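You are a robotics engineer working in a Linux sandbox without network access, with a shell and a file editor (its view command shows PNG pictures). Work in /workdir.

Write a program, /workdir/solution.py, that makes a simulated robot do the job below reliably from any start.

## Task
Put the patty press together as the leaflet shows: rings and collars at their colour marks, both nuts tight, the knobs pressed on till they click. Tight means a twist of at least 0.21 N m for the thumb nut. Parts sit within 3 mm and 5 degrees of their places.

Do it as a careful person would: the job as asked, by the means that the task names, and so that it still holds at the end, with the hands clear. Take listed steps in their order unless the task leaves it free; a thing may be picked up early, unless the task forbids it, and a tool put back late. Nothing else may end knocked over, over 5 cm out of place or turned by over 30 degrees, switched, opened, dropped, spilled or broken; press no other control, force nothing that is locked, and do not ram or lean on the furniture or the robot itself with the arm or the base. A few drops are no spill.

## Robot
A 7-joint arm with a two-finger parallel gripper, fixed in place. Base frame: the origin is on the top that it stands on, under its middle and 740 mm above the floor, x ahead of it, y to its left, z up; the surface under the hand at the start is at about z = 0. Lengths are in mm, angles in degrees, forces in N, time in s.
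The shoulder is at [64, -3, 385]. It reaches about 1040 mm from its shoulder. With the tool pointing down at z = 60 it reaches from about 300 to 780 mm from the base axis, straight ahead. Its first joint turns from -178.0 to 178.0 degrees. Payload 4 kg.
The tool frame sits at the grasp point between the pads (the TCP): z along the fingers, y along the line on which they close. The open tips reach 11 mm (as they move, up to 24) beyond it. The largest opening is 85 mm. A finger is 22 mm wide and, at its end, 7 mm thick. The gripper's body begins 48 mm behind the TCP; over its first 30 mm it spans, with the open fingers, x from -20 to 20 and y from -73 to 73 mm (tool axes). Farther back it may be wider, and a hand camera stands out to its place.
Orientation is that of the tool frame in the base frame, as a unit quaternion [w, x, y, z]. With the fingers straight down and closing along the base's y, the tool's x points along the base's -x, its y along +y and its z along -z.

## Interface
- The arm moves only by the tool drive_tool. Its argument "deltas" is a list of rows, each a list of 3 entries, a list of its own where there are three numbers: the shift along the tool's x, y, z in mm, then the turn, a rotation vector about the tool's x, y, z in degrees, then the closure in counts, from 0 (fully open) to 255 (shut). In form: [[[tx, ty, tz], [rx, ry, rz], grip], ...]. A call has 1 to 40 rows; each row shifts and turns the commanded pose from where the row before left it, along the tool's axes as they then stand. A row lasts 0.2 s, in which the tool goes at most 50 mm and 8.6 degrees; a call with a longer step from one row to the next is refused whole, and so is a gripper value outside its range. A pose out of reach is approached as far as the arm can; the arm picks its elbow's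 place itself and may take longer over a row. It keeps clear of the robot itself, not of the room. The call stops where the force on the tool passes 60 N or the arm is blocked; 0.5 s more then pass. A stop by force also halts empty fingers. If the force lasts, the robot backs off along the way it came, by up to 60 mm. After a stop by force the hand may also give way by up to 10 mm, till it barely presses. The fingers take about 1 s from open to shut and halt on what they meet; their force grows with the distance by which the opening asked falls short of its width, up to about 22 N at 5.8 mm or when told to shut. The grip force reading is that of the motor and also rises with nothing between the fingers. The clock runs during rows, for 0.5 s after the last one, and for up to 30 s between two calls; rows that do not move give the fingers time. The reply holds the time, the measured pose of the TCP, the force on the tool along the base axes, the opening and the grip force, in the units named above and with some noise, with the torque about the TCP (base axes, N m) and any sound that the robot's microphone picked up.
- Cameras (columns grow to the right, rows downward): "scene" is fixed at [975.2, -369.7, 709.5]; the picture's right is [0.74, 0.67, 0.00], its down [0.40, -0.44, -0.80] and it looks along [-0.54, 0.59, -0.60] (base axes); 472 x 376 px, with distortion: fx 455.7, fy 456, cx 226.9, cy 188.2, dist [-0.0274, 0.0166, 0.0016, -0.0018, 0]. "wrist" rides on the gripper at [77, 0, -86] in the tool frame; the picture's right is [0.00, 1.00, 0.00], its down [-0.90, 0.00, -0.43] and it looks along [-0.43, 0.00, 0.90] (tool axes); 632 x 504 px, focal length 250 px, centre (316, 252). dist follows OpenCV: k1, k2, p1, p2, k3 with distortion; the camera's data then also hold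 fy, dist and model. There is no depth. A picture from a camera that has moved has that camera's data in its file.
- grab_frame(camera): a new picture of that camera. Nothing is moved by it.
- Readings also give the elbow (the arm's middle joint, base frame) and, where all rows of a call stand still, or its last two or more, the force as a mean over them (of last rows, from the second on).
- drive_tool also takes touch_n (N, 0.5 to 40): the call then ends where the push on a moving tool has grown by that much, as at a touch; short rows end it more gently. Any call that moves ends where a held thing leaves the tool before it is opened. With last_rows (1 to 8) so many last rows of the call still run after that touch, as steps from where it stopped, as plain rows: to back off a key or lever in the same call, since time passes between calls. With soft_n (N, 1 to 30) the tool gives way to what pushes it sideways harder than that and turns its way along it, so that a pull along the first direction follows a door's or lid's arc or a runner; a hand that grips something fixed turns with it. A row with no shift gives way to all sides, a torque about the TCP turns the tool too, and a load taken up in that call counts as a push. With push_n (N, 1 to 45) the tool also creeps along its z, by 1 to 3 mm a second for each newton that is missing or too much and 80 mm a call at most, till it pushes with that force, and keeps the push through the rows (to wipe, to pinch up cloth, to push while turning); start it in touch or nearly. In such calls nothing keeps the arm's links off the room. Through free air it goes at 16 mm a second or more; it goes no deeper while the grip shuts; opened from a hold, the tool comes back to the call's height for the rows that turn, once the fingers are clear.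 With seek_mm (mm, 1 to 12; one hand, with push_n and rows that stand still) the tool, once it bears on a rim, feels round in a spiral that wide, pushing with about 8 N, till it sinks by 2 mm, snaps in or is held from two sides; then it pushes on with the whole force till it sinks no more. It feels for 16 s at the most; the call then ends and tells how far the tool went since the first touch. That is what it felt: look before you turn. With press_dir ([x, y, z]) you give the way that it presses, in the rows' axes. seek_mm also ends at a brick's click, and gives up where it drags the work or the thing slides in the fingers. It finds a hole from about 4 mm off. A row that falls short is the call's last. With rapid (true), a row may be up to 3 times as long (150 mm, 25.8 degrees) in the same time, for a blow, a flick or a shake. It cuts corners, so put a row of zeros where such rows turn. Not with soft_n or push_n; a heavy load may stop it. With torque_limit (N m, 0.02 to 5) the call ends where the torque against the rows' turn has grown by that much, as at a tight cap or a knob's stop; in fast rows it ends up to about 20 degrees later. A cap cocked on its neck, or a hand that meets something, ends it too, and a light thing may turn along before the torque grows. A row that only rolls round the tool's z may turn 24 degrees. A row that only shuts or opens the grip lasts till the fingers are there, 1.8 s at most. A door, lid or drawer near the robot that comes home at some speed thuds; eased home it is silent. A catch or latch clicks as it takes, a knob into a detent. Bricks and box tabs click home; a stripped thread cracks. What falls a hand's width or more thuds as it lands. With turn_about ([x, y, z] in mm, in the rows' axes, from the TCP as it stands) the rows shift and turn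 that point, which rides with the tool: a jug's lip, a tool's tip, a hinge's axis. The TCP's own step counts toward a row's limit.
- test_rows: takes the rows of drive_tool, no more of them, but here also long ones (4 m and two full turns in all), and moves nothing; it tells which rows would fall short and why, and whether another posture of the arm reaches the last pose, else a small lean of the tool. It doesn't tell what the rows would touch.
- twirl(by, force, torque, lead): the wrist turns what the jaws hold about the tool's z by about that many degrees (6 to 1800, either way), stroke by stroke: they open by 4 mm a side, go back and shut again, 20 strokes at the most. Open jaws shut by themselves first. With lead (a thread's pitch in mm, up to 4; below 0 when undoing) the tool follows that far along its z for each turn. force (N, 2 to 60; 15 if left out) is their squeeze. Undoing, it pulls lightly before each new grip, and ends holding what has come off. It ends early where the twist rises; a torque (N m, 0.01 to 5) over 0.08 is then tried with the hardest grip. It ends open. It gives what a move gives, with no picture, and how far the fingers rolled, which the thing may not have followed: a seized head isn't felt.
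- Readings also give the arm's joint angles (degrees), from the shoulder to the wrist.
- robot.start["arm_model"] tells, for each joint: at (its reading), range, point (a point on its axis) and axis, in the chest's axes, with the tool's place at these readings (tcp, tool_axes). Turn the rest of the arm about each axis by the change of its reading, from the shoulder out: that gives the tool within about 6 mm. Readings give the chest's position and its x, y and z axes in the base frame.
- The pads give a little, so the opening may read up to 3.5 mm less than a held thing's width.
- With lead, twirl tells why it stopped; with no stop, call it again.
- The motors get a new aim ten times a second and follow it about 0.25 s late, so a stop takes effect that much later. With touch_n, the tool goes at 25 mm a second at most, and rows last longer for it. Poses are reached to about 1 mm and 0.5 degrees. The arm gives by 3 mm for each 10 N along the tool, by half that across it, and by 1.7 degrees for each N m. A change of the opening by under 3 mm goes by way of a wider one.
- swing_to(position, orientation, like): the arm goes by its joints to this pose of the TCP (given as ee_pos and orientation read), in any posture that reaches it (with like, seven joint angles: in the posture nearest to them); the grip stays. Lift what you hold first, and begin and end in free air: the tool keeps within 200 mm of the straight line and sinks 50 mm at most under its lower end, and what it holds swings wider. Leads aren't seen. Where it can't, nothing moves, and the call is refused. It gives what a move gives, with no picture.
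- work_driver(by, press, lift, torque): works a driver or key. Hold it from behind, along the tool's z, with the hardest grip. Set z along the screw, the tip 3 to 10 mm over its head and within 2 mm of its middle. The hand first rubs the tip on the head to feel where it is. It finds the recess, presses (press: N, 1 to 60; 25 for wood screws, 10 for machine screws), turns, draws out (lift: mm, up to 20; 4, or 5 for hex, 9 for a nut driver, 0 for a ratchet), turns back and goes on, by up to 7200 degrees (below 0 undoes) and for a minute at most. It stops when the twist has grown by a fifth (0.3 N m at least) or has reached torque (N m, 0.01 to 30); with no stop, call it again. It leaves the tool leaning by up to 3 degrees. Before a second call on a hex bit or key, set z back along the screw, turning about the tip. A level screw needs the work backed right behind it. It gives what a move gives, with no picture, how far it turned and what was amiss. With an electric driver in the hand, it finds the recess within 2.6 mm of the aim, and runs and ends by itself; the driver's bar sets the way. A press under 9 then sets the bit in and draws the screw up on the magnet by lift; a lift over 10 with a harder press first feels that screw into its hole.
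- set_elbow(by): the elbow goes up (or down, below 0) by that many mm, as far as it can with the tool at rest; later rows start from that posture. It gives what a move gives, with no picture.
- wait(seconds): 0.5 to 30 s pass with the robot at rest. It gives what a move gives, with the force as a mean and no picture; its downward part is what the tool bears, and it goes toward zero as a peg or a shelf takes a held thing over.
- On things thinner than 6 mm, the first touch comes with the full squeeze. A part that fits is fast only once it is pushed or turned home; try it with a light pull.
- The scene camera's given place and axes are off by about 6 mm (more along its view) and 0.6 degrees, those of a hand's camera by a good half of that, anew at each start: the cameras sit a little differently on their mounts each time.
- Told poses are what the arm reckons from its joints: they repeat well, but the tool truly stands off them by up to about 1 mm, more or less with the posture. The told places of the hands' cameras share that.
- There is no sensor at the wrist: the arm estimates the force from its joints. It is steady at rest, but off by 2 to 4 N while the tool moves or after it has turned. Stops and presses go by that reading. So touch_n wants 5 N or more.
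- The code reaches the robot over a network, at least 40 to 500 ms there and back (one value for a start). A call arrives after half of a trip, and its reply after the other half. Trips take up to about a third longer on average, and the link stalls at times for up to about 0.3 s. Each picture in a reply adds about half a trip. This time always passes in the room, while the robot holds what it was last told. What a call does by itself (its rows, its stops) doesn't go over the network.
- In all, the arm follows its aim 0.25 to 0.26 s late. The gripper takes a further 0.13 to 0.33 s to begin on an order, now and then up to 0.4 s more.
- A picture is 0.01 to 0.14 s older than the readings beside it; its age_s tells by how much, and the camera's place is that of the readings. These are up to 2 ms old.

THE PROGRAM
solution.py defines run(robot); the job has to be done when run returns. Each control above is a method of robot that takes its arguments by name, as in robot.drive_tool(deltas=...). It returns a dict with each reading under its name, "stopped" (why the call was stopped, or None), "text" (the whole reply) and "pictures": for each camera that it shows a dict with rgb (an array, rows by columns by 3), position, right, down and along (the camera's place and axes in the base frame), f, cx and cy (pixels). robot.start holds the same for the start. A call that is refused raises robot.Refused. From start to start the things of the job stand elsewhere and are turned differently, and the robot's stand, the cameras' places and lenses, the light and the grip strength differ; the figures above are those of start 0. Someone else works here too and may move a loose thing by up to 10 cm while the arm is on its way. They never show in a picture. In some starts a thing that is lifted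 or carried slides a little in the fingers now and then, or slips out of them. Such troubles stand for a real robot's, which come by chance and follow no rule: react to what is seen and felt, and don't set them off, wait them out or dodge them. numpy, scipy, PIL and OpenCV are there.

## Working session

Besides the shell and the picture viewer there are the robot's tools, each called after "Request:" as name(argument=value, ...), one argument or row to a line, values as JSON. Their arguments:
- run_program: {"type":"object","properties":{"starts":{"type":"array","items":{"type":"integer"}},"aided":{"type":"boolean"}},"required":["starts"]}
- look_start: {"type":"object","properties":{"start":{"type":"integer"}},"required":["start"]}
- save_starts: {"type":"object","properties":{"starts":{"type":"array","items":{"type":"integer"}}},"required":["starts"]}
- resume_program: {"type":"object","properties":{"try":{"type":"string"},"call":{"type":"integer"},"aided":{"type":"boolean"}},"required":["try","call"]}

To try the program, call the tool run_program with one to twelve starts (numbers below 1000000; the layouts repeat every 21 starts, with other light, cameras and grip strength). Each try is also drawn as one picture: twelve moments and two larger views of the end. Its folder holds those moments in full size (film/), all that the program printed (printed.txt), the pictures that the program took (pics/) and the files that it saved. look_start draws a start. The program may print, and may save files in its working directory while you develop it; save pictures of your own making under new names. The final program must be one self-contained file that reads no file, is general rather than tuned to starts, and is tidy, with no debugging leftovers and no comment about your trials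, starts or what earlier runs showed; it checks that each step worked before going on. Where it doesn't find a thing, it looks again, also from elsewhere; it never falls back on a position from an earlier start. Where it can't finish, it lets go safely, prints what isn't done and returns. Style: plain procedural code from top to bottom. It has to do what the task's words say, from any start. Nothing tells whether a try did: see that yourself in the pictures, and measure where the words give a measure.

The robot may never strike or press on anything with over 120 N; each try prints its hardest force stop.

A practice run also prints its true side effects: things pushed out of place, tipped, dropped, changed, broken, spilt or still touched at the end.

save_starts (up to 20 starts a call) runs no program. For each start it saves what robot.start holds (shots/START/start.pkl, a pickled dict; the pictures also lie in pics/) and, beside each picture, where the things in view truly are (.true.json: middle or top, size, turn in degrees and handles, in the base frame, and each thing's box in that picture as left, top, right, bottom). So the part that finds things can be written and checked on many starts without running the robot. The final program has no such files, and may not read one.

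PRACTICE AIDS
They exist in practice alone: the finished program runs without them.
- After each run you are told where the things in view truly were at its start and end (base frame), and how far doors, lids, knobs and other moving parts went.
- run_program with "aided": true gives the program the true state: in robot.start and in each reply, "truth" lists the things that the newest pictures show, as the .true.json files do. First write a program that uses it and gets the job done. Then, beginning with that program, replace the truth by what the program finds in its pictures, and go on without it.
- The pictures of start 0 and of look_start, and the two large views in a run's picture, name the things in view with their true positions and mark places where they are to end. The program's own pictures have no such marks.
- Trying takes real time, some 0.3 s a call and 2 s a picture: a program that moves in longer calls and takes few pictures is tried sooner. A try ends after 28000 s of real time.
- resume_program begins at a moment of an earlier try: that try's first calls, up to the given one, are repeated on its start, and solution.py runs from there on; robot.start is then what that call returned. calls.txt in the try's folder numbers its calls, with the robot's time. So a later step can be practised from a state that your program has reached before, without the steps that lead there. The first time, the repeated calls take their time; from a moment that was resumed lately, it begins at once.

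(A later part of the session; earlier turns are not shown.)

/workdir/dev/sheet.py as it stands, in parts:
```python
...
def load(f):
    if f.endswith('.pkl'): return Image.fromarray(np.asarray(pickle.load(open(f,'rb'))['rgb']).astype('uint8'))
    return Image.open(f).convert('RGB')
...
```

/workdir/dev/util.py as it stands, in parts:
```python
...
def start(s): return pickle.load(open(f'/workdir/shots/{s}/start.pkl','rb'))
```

Request:
resume_program(
  try="009_start0",
  call=183,
  aided=true,
)

```text
start 0: the program ran to its end; ended at 746 s after 128 calls; force stops 2, the hardest at 78 N; side effects: none; picture: runs/010_start0/film.png
truly, at the start (base frame, mm): press base middle [356.0, 166.0, 49.0], turned -87.0 degrees; red mould ring middle [139.0, 271.0, 24.0], turned -1.0 degrees; press plunger middle [-166.0, 359.0, 42.0], turned -4.0 degrees; red stem collar middle [610.0, 160.0, 15.0], turned 124.0 degrees; mould disc middle [245.0, 118.0, 6.0], turned 39.0 degrees; yellow mould ring middle [-52.0, 270.0, 24.0], turned 0.0 degrees; press plunger middle [-39.0, 347.0, 50.0], turned 130.0 degrees; yellow stem collar middle [657.0, 194.0, 15.0], turned 75.0 degrees; mould disc middle [52.0, 389.0, 14.0], turned -82.0 degrees; green mould ring middle [46.0, 272.0, 24.0], turned -114.0 degrees; press plunger middle [366.0, 350.0, 42.0], turned -177.0 degrees; green stem collar middle [563.0, 132.0, 15.0], turned 2.0 degrees; spacer sleeve middle [447.0, 373.0, 29.0], turned -168.0 degrees; spacer sleeve middle [795.0, 130.0, 29.0], turned 76.0 degrees; press bridge middle [725.0, 275.0, 25.0], turned 90.0 degrees; plunger knob middle [528.0, 209.0, 21.0], turned -107.0 degrees
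truly, at the end (base frame, mm): press base middle [356.0, 166.0, 49.0], turned -87.0 degrees; red mould ring middle [352.0, 234.0, 30.0], turned 3.0 degrees; press plunger middle [361.0, 98.0, 63.0], turned 70.0 degrees; red stem collar middle [352.0, 234.0, 89.0], turned -162.0 degrees; yellow mould ring middle [356.0, 166.0, 30.0], turned 2.0 degrees; press plunger middle [356.0, 166.0, 67.0], turned 137.0 degrees; yellow stem collar middle [356.0, 166.0, 89.0], turned 148.0 degrees; green mould ring middle [360.0, 98.0, 30.0], turned -111.0 degrees; press plunger middle [352.0, 234.0, 67.0], turned -125.0 degrees; green stem collar middle [563.0, 132.0, 15.0], turned 2.0 degrees; spacer sleeve middle [350.0, 287.0, 43.0], turned -95.0 degrees; spacer sleeve middle [364.0, 47.0, 43.0], turned 159.0 degrees; press bridge middle [357.0, 167.0, 77.0], turned 93.0 degrees; plunger knob middle [352.0, 234.0, 111.0], turned -35.0 degrees; plunger knob middle [356.0, 166.0, 111.0], turned 78.0 degrees; plunger knob middle [656.0, 267.0, 21.0], turned -143.0 degrees
55.9, 166.0, 133.9] F [0.6, -0.5, 2.3] T [0.03, 0.19, 0.04] w 30.4 22.1  
press t 708.6 p [356.1, 166.1, 133.8] F [0.0, -0.7, 7.5] T [0.0, 0.2, 0.03] w 30.4 22.0  
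SHORT ['elbow: [264.9, 102.9, 738.1]', "joints allow a turn about the tool's z of: [310.0, -180.0]", 'chest position: [0.1, 0.1, 384.9]', 'chest axes: [[1.0, 0.0, 0.0001], [0.0, 1.0, 0.0001], [-0.0001, -0.0001, 1.0]]', 'hardest press of base, trunk or arm so far: 82 N', 'stops so far: 3, the hardest at 78 N']
press t 709.9 p [356.1, 166.0, 133.7] F [0.5, 0.1, 9.0] T [-0.02, 0.22, 0.08] w 30.4 22.2  
press t 711.1 p [356.6, 166.1, 133.8] F [-0.3, -0.4, 13.6] T [-0.04, 0.25, 0.09] w 30.4 21.9  
SHORT ['elbow: [264.9, 103.1, 737.2]', "joints allow a turn about the tool's z of: [310.0, -180.0]", 'chest position: [-0.0, 0.1, 384.9]', 'chest axes: [[1.0, 0.0, 0.0002], [0.0, 1.0, 0.0001], [-0.0002, -0.0001, 1.0]]', 'hardest press of base, trunk or arm so far: 82 N', 'stops so far: 3, the hardest at 78 N']
press t 712.3 p [357.0, 166.2, 133.7] F [-0.6, -1.0, 16.3] T [0.03, 0.22, 0.08] w 30.4 21.7  
press t 713.6 p [357.2, 166.8, 133.5] F [0.2, -2.8, 20.5] T [0.23, 0.14, 0.07] w 30.4 21.4  
press t 715.0 p [357.7, 166.9, 133.3] F [-0.6, -1.8, 22.5] T [0.07, 0.18, 0.07] w 30.4 21.5  
press t 716.2 p [357.6, 167.2, 131.7] F [-0.9, -3.0, 22.4] T [0.18, 0.14, 0.06] w 30.0 21.2  
pull t 717.7 p [357.7, 167.2, 131.7] F [-1.2, -1.6, 18.5] T [0.1, 0.16, 0.13] w 30.0 22.0  
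pull t 718.9 p [357.6, 167.1, 131.8] F [-0.5, -0.9, 11.1] T [0.19, 0.05, 0.1] w 30.0 21.7  
SHORT ['elbow: [267.0, 102.9, 735.9]', "joints allow a turn about the tool's z of: [310.0, -180.0]", 'chest position: [0.1, 0.1, 384.9]', 'chest axes: [[1.0, 0.0, 0.0001], [0.0, 1.0, 0.0], [-0.0001, 0.0, 1.0]]', 'hardest press of base, trunk or arm so far: 82 N', 'stops so far: 3, the hardest at 78 N']
pull t 720.2 p [357.5, 166.9, 131.9] F [0.5, 0.0, 5.6] T [0.15, 0.01, 0.07] w 30.0 21.8  
pull t 721.4 p [356.3, 165.6, 132.1] F [1.5, 0.2, -0.1] T [0.06, 0.07, -0.06] w 30.0 21.5  
SHORT ['elbow: [265.0, 102.1, 738.1]', "joints allow a turn about the tool's z of: [310.0, -180.0]", 'chest position: [0.1, 0.1, 384.9]', 'chest axes: [[1.0, 0.0, 0.0], [0.0, 1.0, 0.0], [0.0, 0.0, 1.0]]', 'hardest press of base, trunk or arm so far: 82 N', 'stops so far: 3, the hardest at 78 N']
pull t 722.6 p [355.5, 165.6, 134.1] F [0.2, 0.1, -3.4] T [0.06, 0.05, -0.08] w 30.0 21.9  
pull t 723.9 p [355.8, 165.8, 136.6] F [0.9, -0.3, -3.4] T [0.1, 0.25, -0.02] w 30.0 22.2
```

```bash
cd /workdir; cat runs/010*/printed.txt | head -44 | cut -c1-600; tail -2 runs/010*/calls.txt
```

```text
nut0 grip t 352.7 p [539.1, 309.4, 38.7] F [0.6, -0.2, 1.6] T [0.33, -0.18, -0.31] w 29.0 21.4  
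nut0 down t 362.0 p [349.1, 285.5, 120.2] F [-2.0, -1.3, 6.6] T [-0.11, -0.08, 0.2] w 28.7 21.7  
     ([-0.0, -0.1, -0.6], [-0.24, -0.09, -0.18])
tw0 t 385.4 p [349.1, 285.6, 118.8] F [-0.3, 0.9, -0.6] T [0.02, 0.01, -0.04] w 43.9 0.0  {'fingers rolled': 360.0, 'strokes': 3}
     ['elbow: [173.0, 269.1, 688.0]', 'fingers rolled: 360.0', 'strokes: 3']
[68.5, 43.4, 35.1, 115.2, -43.5, 35.3, -90.1]
tw1 t 445.7 p [349.3, 285.6, 115.9] F [-1.0, 0.6, 0.0] T [0.01, -0.17, 0.05] w 43.9 0.0  {'fingers rolled': 720.0, 'strokes': 6}
     ['elbow: [191.1, 252.9, 695.2]', 'fingers rolled: 720.0', 'strokes: 6']
[63.8, 42.2, 28.5, 115.3, -38.4, 31.9, -95.1]
tw2 t 508.6 p [349.5, 285.8, 114.1] F [1.4, -2.1, -4.2] T [0.03, 0.42, 0.11] w 43.9 0.0  {'fingers rolled': 810.0, 'strokes': 6}
     ['elbow: [141.2, 308.9, 659.1]', 'fingers rolled: 810.0', 'strokes: 6']
[76.7, 48.7, 48.2, 115.8, -56.1, 42.2, -170.1]
nut1 grip t 523.2 p [603.3, 322.7, 38.7] F [-3.3, 0.2, 1.1] T [0.16, -0.72, 0.0] w 29.7 22.3  
nut1 down t 534.0 p [362.5, 46.4, 120.5] F [0.8, -0.7, -0.4] T [0.21, 0.0, -0.07] w 29.7 21.4 stopped in row 6: the force on the tool changed by as much a 
     ([0.1, 0.5, -0.3], [-0.16, -0.0, 0.06])
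tw3 t 600.0 p [362.5, 46.5, 117.1] F [4.4, -2.9, -6.0] T [-0.01, 0.97, -0.02] w 44.9 0.0  {'fingers rolled': 1030.0, 'strokes': 6}
     ['elbow: [274.1, 198.0, 689.0]', 'fingers rolled: 1030.0', 'strokes: 6']
[44.2, 43.1, 50.6, 134.8, -69.0, 34.5, -155.0]
collar0 grip t 615.7 p [609.1, 159.6, 36.0] F [-0.4, -0.6, 0.8] T [0.28, -0.28, 0.1] w 21.1 21.7  
collar0 down t 625.7 p [352.2, 233.8, 110.4] F [-0.2, 0.7, 2.2] T [-0.25, -0.08, 0.12] w 21.1 21.5 stopped in row 12: the force on the tool changed by as much  
     ([0.2, 0.1, 0.1], [0.0, -0.16, -0.18])
collar1 grip t 636.6 p [655.8, 193.4, 36.4] F [-1.4, 1.5, 2.3] T [-0.13, -0.41, -0.11] w 22.1 21.4  
collar1 down t 647.3 p [356.2, 165.9, 110.7] F [-1.0, 2.4, 1.1] T [-0.39, -0.29, 0.09] w 22.1 22.2 stopped in row 12: the force on the tool changed by as much  
     ([0.4, 0.1, 0.4], [0.08, -0.08, -0.18])
knob0 grip t 658.9 p [527.2, 208.5, 43.8] F [-0.6, 3.4, -0.1] T [-0.6, -0.3, -0.09] w 30.7 22.3  
knob0 down t 668.4 p [352.3, 233.6, 133.8] F [-0.4, 0.6, 0.1] T [-0.01, 0.03, 0.0] w 30.7 21.7 stopped in row 8: the force on the tool changed by as much a {'heard': 'snap'}
     ([0.3, -0.1, 2.1], [-0.16, -0.0, -0.26])
press t 669.6 p [352.3, 233.7, 133.8] F [-0.2, 0.3, 2.3] T [0.03, 0.09, -0.02] w 30.7 22.0  
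press t 670.9 p [352.6, 233.9, 133.7] F [-1.2, -0.6, 7.3] T [-0.02, 0.05, 0.0] w 30.7 22.2  
SHORT ['elbow: [253.9, 145.9, 728.0]', "joints allow a turn about the tool's z of: [300.0, -190.0]", 'chest position: [0.1, 0.1, 384.9]', 'chest axes: [[1.0, 0.0, 0.0001], [0.0, 1.0, 0.0001], [-0.0001, -0.0001, 1.0]]', 'hardest press of base, trunk or arm so far: 82 N', 'stops so far: 3, the hardest at 78 N']
press t 672.1 p [352.6, 233.9, 133.7] F [-1.1, 0.1, 9.4] T [-0.05, 0.07, 0.04] w 30.7 21.6  
press t 673.3 p [352.7, 234.2, 133.7] F [-1.6, -0.7, 14.0] T [-0.05, 0.11, 0.05] w 30.7 21.9  
SHORT ['elbow: [254.9, 146.0, 728.1]', "joints allow a turn about the tool's z of: [300.0, -190.0]", 'chest position: [-0.0, 0.1, 384.9]', 'chest axes: [[1.0, 0.0, 0.0002], [0.0, 1.0, 0.0001], [-0.0002, -0.0001, 1.0]]', 'hardest press of base, trunk or arm so far: 82 N', 'stops so far: 3, the hardest at 78 N']
press t 674.5 p [353.0, 234.6, 133.7] F [-1.3, -1.1, 16.5] T [-0.15, 0.25, 0.02] w 30.7 21.4  
press t 675.7 p [353.0, 234.9, 133.5] F [-1.3, -0.7, 20.2] T [-0.09, 0.29, -0.01] w 30.7 21.8  
press t 677.0 p [353.3, 235.2, 133.4] F [-2.0, -0.9, 22.0] T [-0.05, 0.22, 0.02] w 30.7 21.9  
SHORT ['elbow: [255.0, 146.1, 728.0]', "joints allow a turn about the tool's z of: [300.0, -190.0]", 'chest position: [-0.0, -0.0, 384.9]', 'chest axes: [[1.0, 0.0, 0.0003], [0.0, 1.0, 0.0002], [-0.0003, -0.0002, 1.0]]', 'hardest press of base, trunk or arm so far: 82 N', 'stops so far: 3, the hardest at 78 N']
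press t 678.2 p [353.5, 235.3, 133.3] F [-2.8, -1.4, 24.1] T [-0.05, 0.2, -0.02] w 30.7 21.9  
pull t 679.7 p [353.5, 235.4, 133.3] F [-2.0, -0.9, 19.8] T [-0.02, 0.19, -0.02] w 30.7 21.9  
SHORT ['elbow: [254.0, 146.0, 728.0]', "joints allow a turn about the tool's z of: [300.0, -190.0]", 'chest position: [-0.0, 0.1, 384.9]', 'chest axes: [[1.0, 0.0, 0.0002], [0.0, 1.0, 0.0001], [-0.0002, -0.0001, 1.0]]', 'hardest press of base, trunk or arm so far: 82 N', 'stops so far: 3, the hardest at 78 N']
pull t 680.9 p [353.4, 235.4, 133.3] F [-1.2, -0.3, 14.8] T [0.0, 0.19, -0.09] w 30.7 21.4  
pull t 682.1 p [353.2, 235.2, 133.4] F [0.1, 0.3, 7.5] T [0.08, 0.12, -0.08] w 30.7 21.5  
SHORT ['elbow: [254.0, 145.9, 728.9]', "joints allow a turn about the tool's z of: [300.0, -190.0]", 'chest position: [0.1, 0.1, 384.9]', 'chest axes: [[1.0, 0.0, 0.0], [0.0, 1.0, 0.0], [0.0, 0.0, 1.0]]', 'hardest press of base, trunk or arm so far: 82 N', 'stops so far: 3, the hardest at 78 N']
pull t 683.3 p [353.0, 234.8, 133.5] F [1.5, 0.9, 2.5] T [0.07, 0.17, -0.07] w 30.7 21.3  
310 745.7 s swing_to
311 745.8 s grab_frame
```

```bash
cd /workdir; grep -n "heard\|knob1 down" runs/010*/printed.txt | cut -c1-200; sed -n 45,47p runs/010*/printed.txt | cut -c1-200; cd runs;  python3 -c "
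import pickle,numpy as np,cv2,glob
from PIL import Image
L=lambda n:pickle.load(open(glob.glob(f'0[01][09]_start0/{n}.pkl')[0],'rb'))
a=[L(n)['rgb'][:400,80:552] for n in 'disc1_2 ring1_2 plunger1_2 sleeve0_2 bridge_2 nut0_2 tw2 nut1_4 collar1_2 knob1_2 end0 end1'.split()]
Image.fromarray(np.vstack([np.hstack(a[i:i+4]) for i in range(0,len(a),4)])).save('/workdir/pics/a.png')
for n in 'nut0_3 tw0 tw1 tw2 nut0_4 tw3 nut1_4 end0 end1 end2'.split(): print(n,[(t['centre'],t['yaw']) for t in L(n)['truth'] if 'nut' in t['name']])
"
```

```text
26:knob0 down t 668.4 p [352.3, 233.6, 133.8] F [-0.4, 0.6, 0.1] T [-0.01, 0.03, 0.0] w 30.7 21.7 stopped in row 8: the force on the tool changed by as much a {'heard': 'snap'}
48:knob1 down t 706.2 p [355.8, 165.9, 133.9] F [0.3, -0.3, 1.0] T [0.02, 0.1, 0.07] w 30.4 21.5 stopped in row 8: the force on the tool changed by as much a {'heard': 'snap'}
pull t 684.6 p [352.1, 233.4, 133.7] F [1.5, 1.5, -2.0] T [-0.13, 0.2, 0.06] w 30.7 21.9  
pull t 685.8 p [352.0, 233.5, 136.6] F [0.3, 1.1, -3.6] T [-0.23, 0.04, -0.11] w 30.7 22.2  
knob1 grip t 696.3 p [595.0, 239.1, 44.0] F [-1.8, 2.8, 0.2] T [-0.19, -0.39, -0.07] w 30.4 21.6  
nut0_3 []
tw0 []
tw1 []
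tw2 []
nut0_4 []
tw3 []
nut1_4 []
end0 []
end1 []
end2 []
```

View /workdir/pics/a.png

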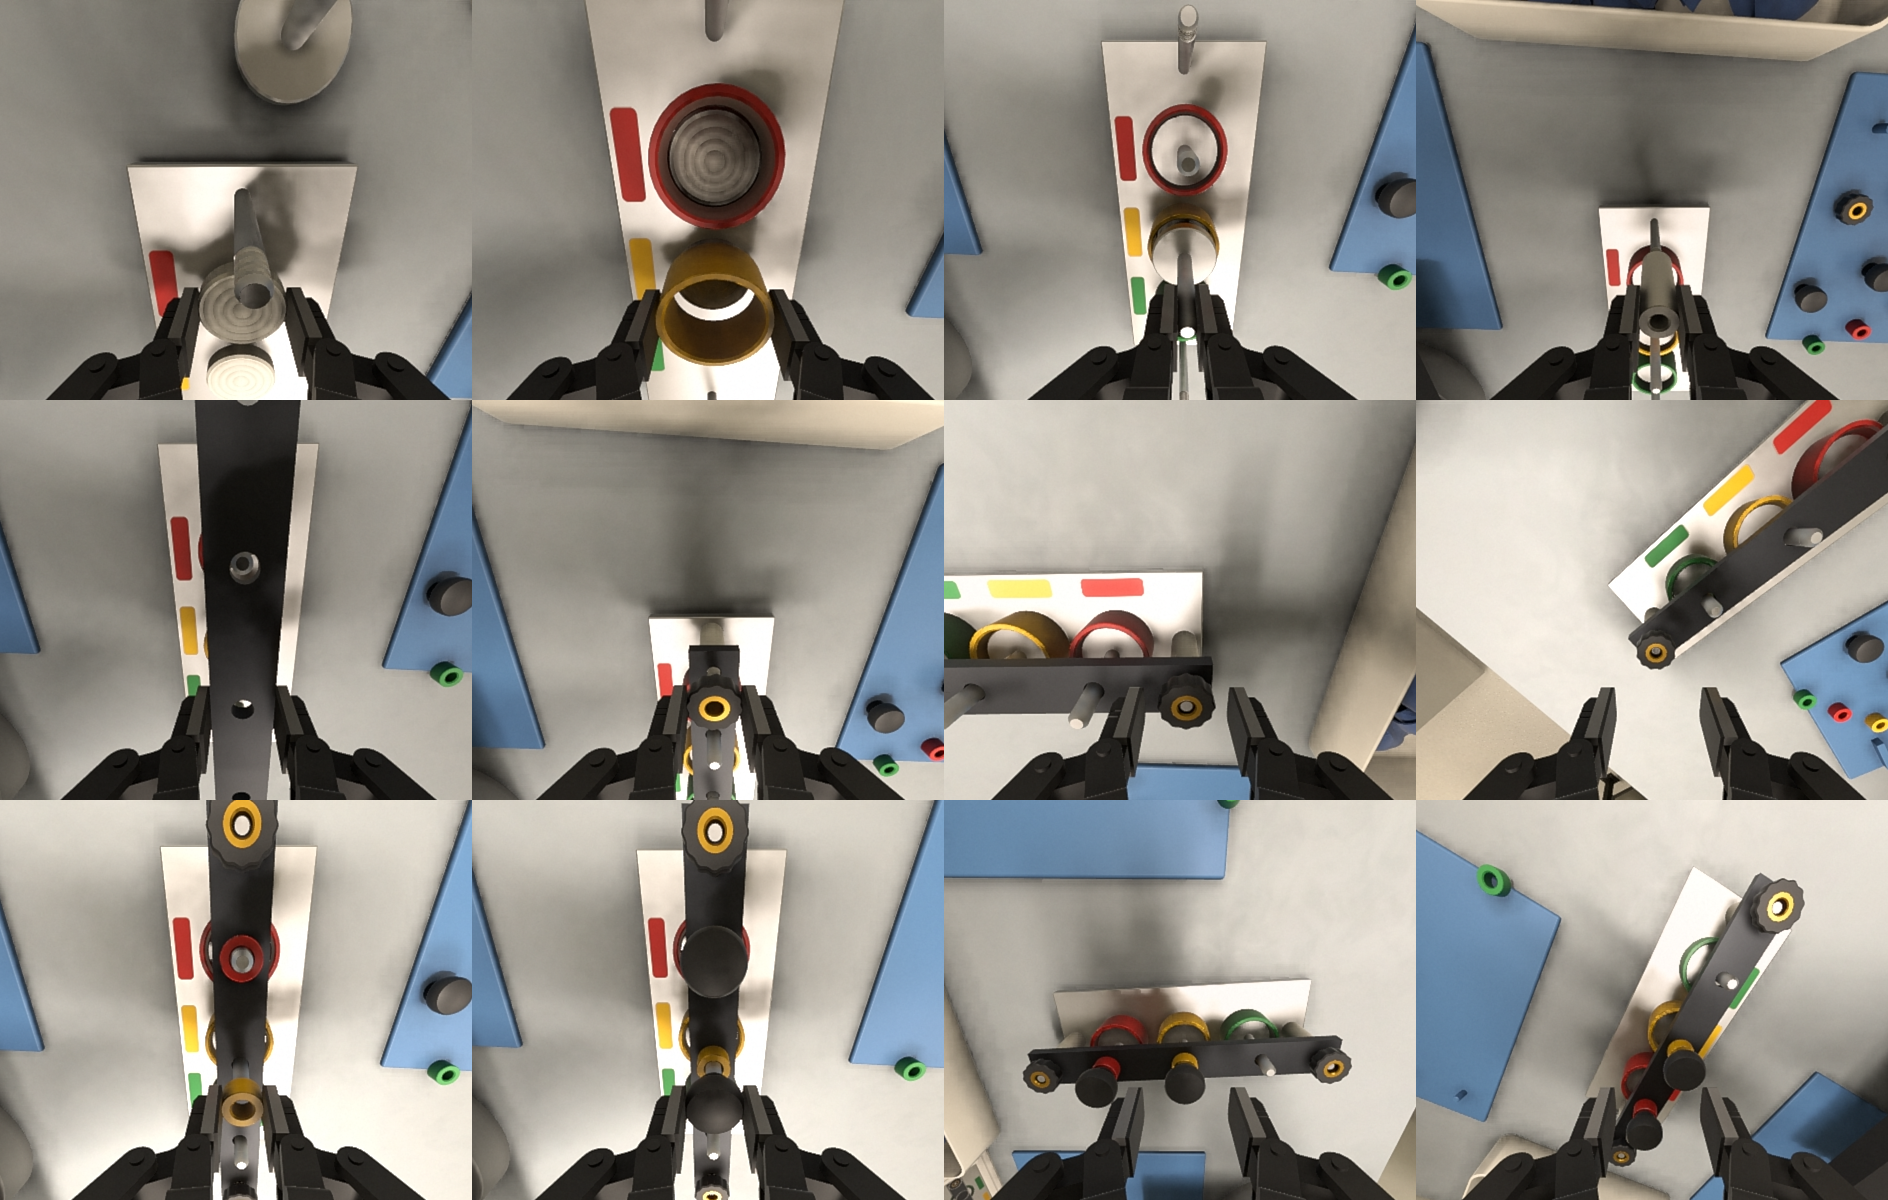

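```bash
cd /workdir
python3 -c "
import pickle,numpy as np,cv2
from PIL import Image
a=[]
for s in list(range(1,21)):
    im=pickle.load(open(f'shots/{s}/start.pkl','rb'))['pictures']['wrist']['rgb']
    f=im[:300].astype('float32');g=cv2.GaussianBlur(f,(0,0),.7);gx=cv2.Sobel(g,-1,1,0)/8
    print(s,np.median(f.reshape(-1,3),0),np.median(abs(gx)).round(2),np.median(im[460:,280:350].reshape(-1,3),0),end=' | ')
    a.append(cv2.resize(im[:400],None,fx=.6,fy=.6,interpolation=cv2.INTER_AREA))
Image.fromarray(np.vstack([np.hstack(a[i:i+5]) for i in range(0,len(a),5)])).save('/workdir/pics/a.png')
"
```

```text
1 [152. 156. 158.] 0.74 [23. 24. 23.] | 2 [128. 126. 133.] 0.75 [22. 21. 21.] | 3 [148. 142. 141.] 0.73 [25. 24. 23.] | 4 [123. 125. 122.] 0.47 [20. 20. 19.] | 5 [170. 171. 165.] 0.51 [30. 30. 28.] | 6 [137. 139. 136.] 0.57 [19. 19. 19.] | 7 [169. 159. 146.] 0.47 [32. 30. 25.] | 8 [132. 141. 141.] 0.57 [20. 22. 22.] | 9 [156. 154. 143.] 0.48 [34. 33. 29.] | 10 [129. 128. 132.] 0.81 [23. 23. 22.] | 11 [183. 180. 168.] 0.69 [33. 33. 29.] | 12 [140. 143. 153.] 0.59 [28. 28. 25.] | 13 [140. 148. 144.] 0.58 [29. 29. 24.] | 14 [138. 146. 145.] 0.68 [21. 22. 21.] | 15 [144. 140. 129.] 0.46 [23. 22. 19.] | 16 [157. 151. 146.] 0.51 [30. 28. 26.] | 17 [159. 159. 161.] 0.78 [30. 29. 28.] | 18 [147. 141. 140.] 0.7 [25. 23. 22.] | 19 [164. 173. 178.] 0.47 [31. 33. 34.] | 20 [210. 205. 198.] 0.44 [40. 37. 34.] | 
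```

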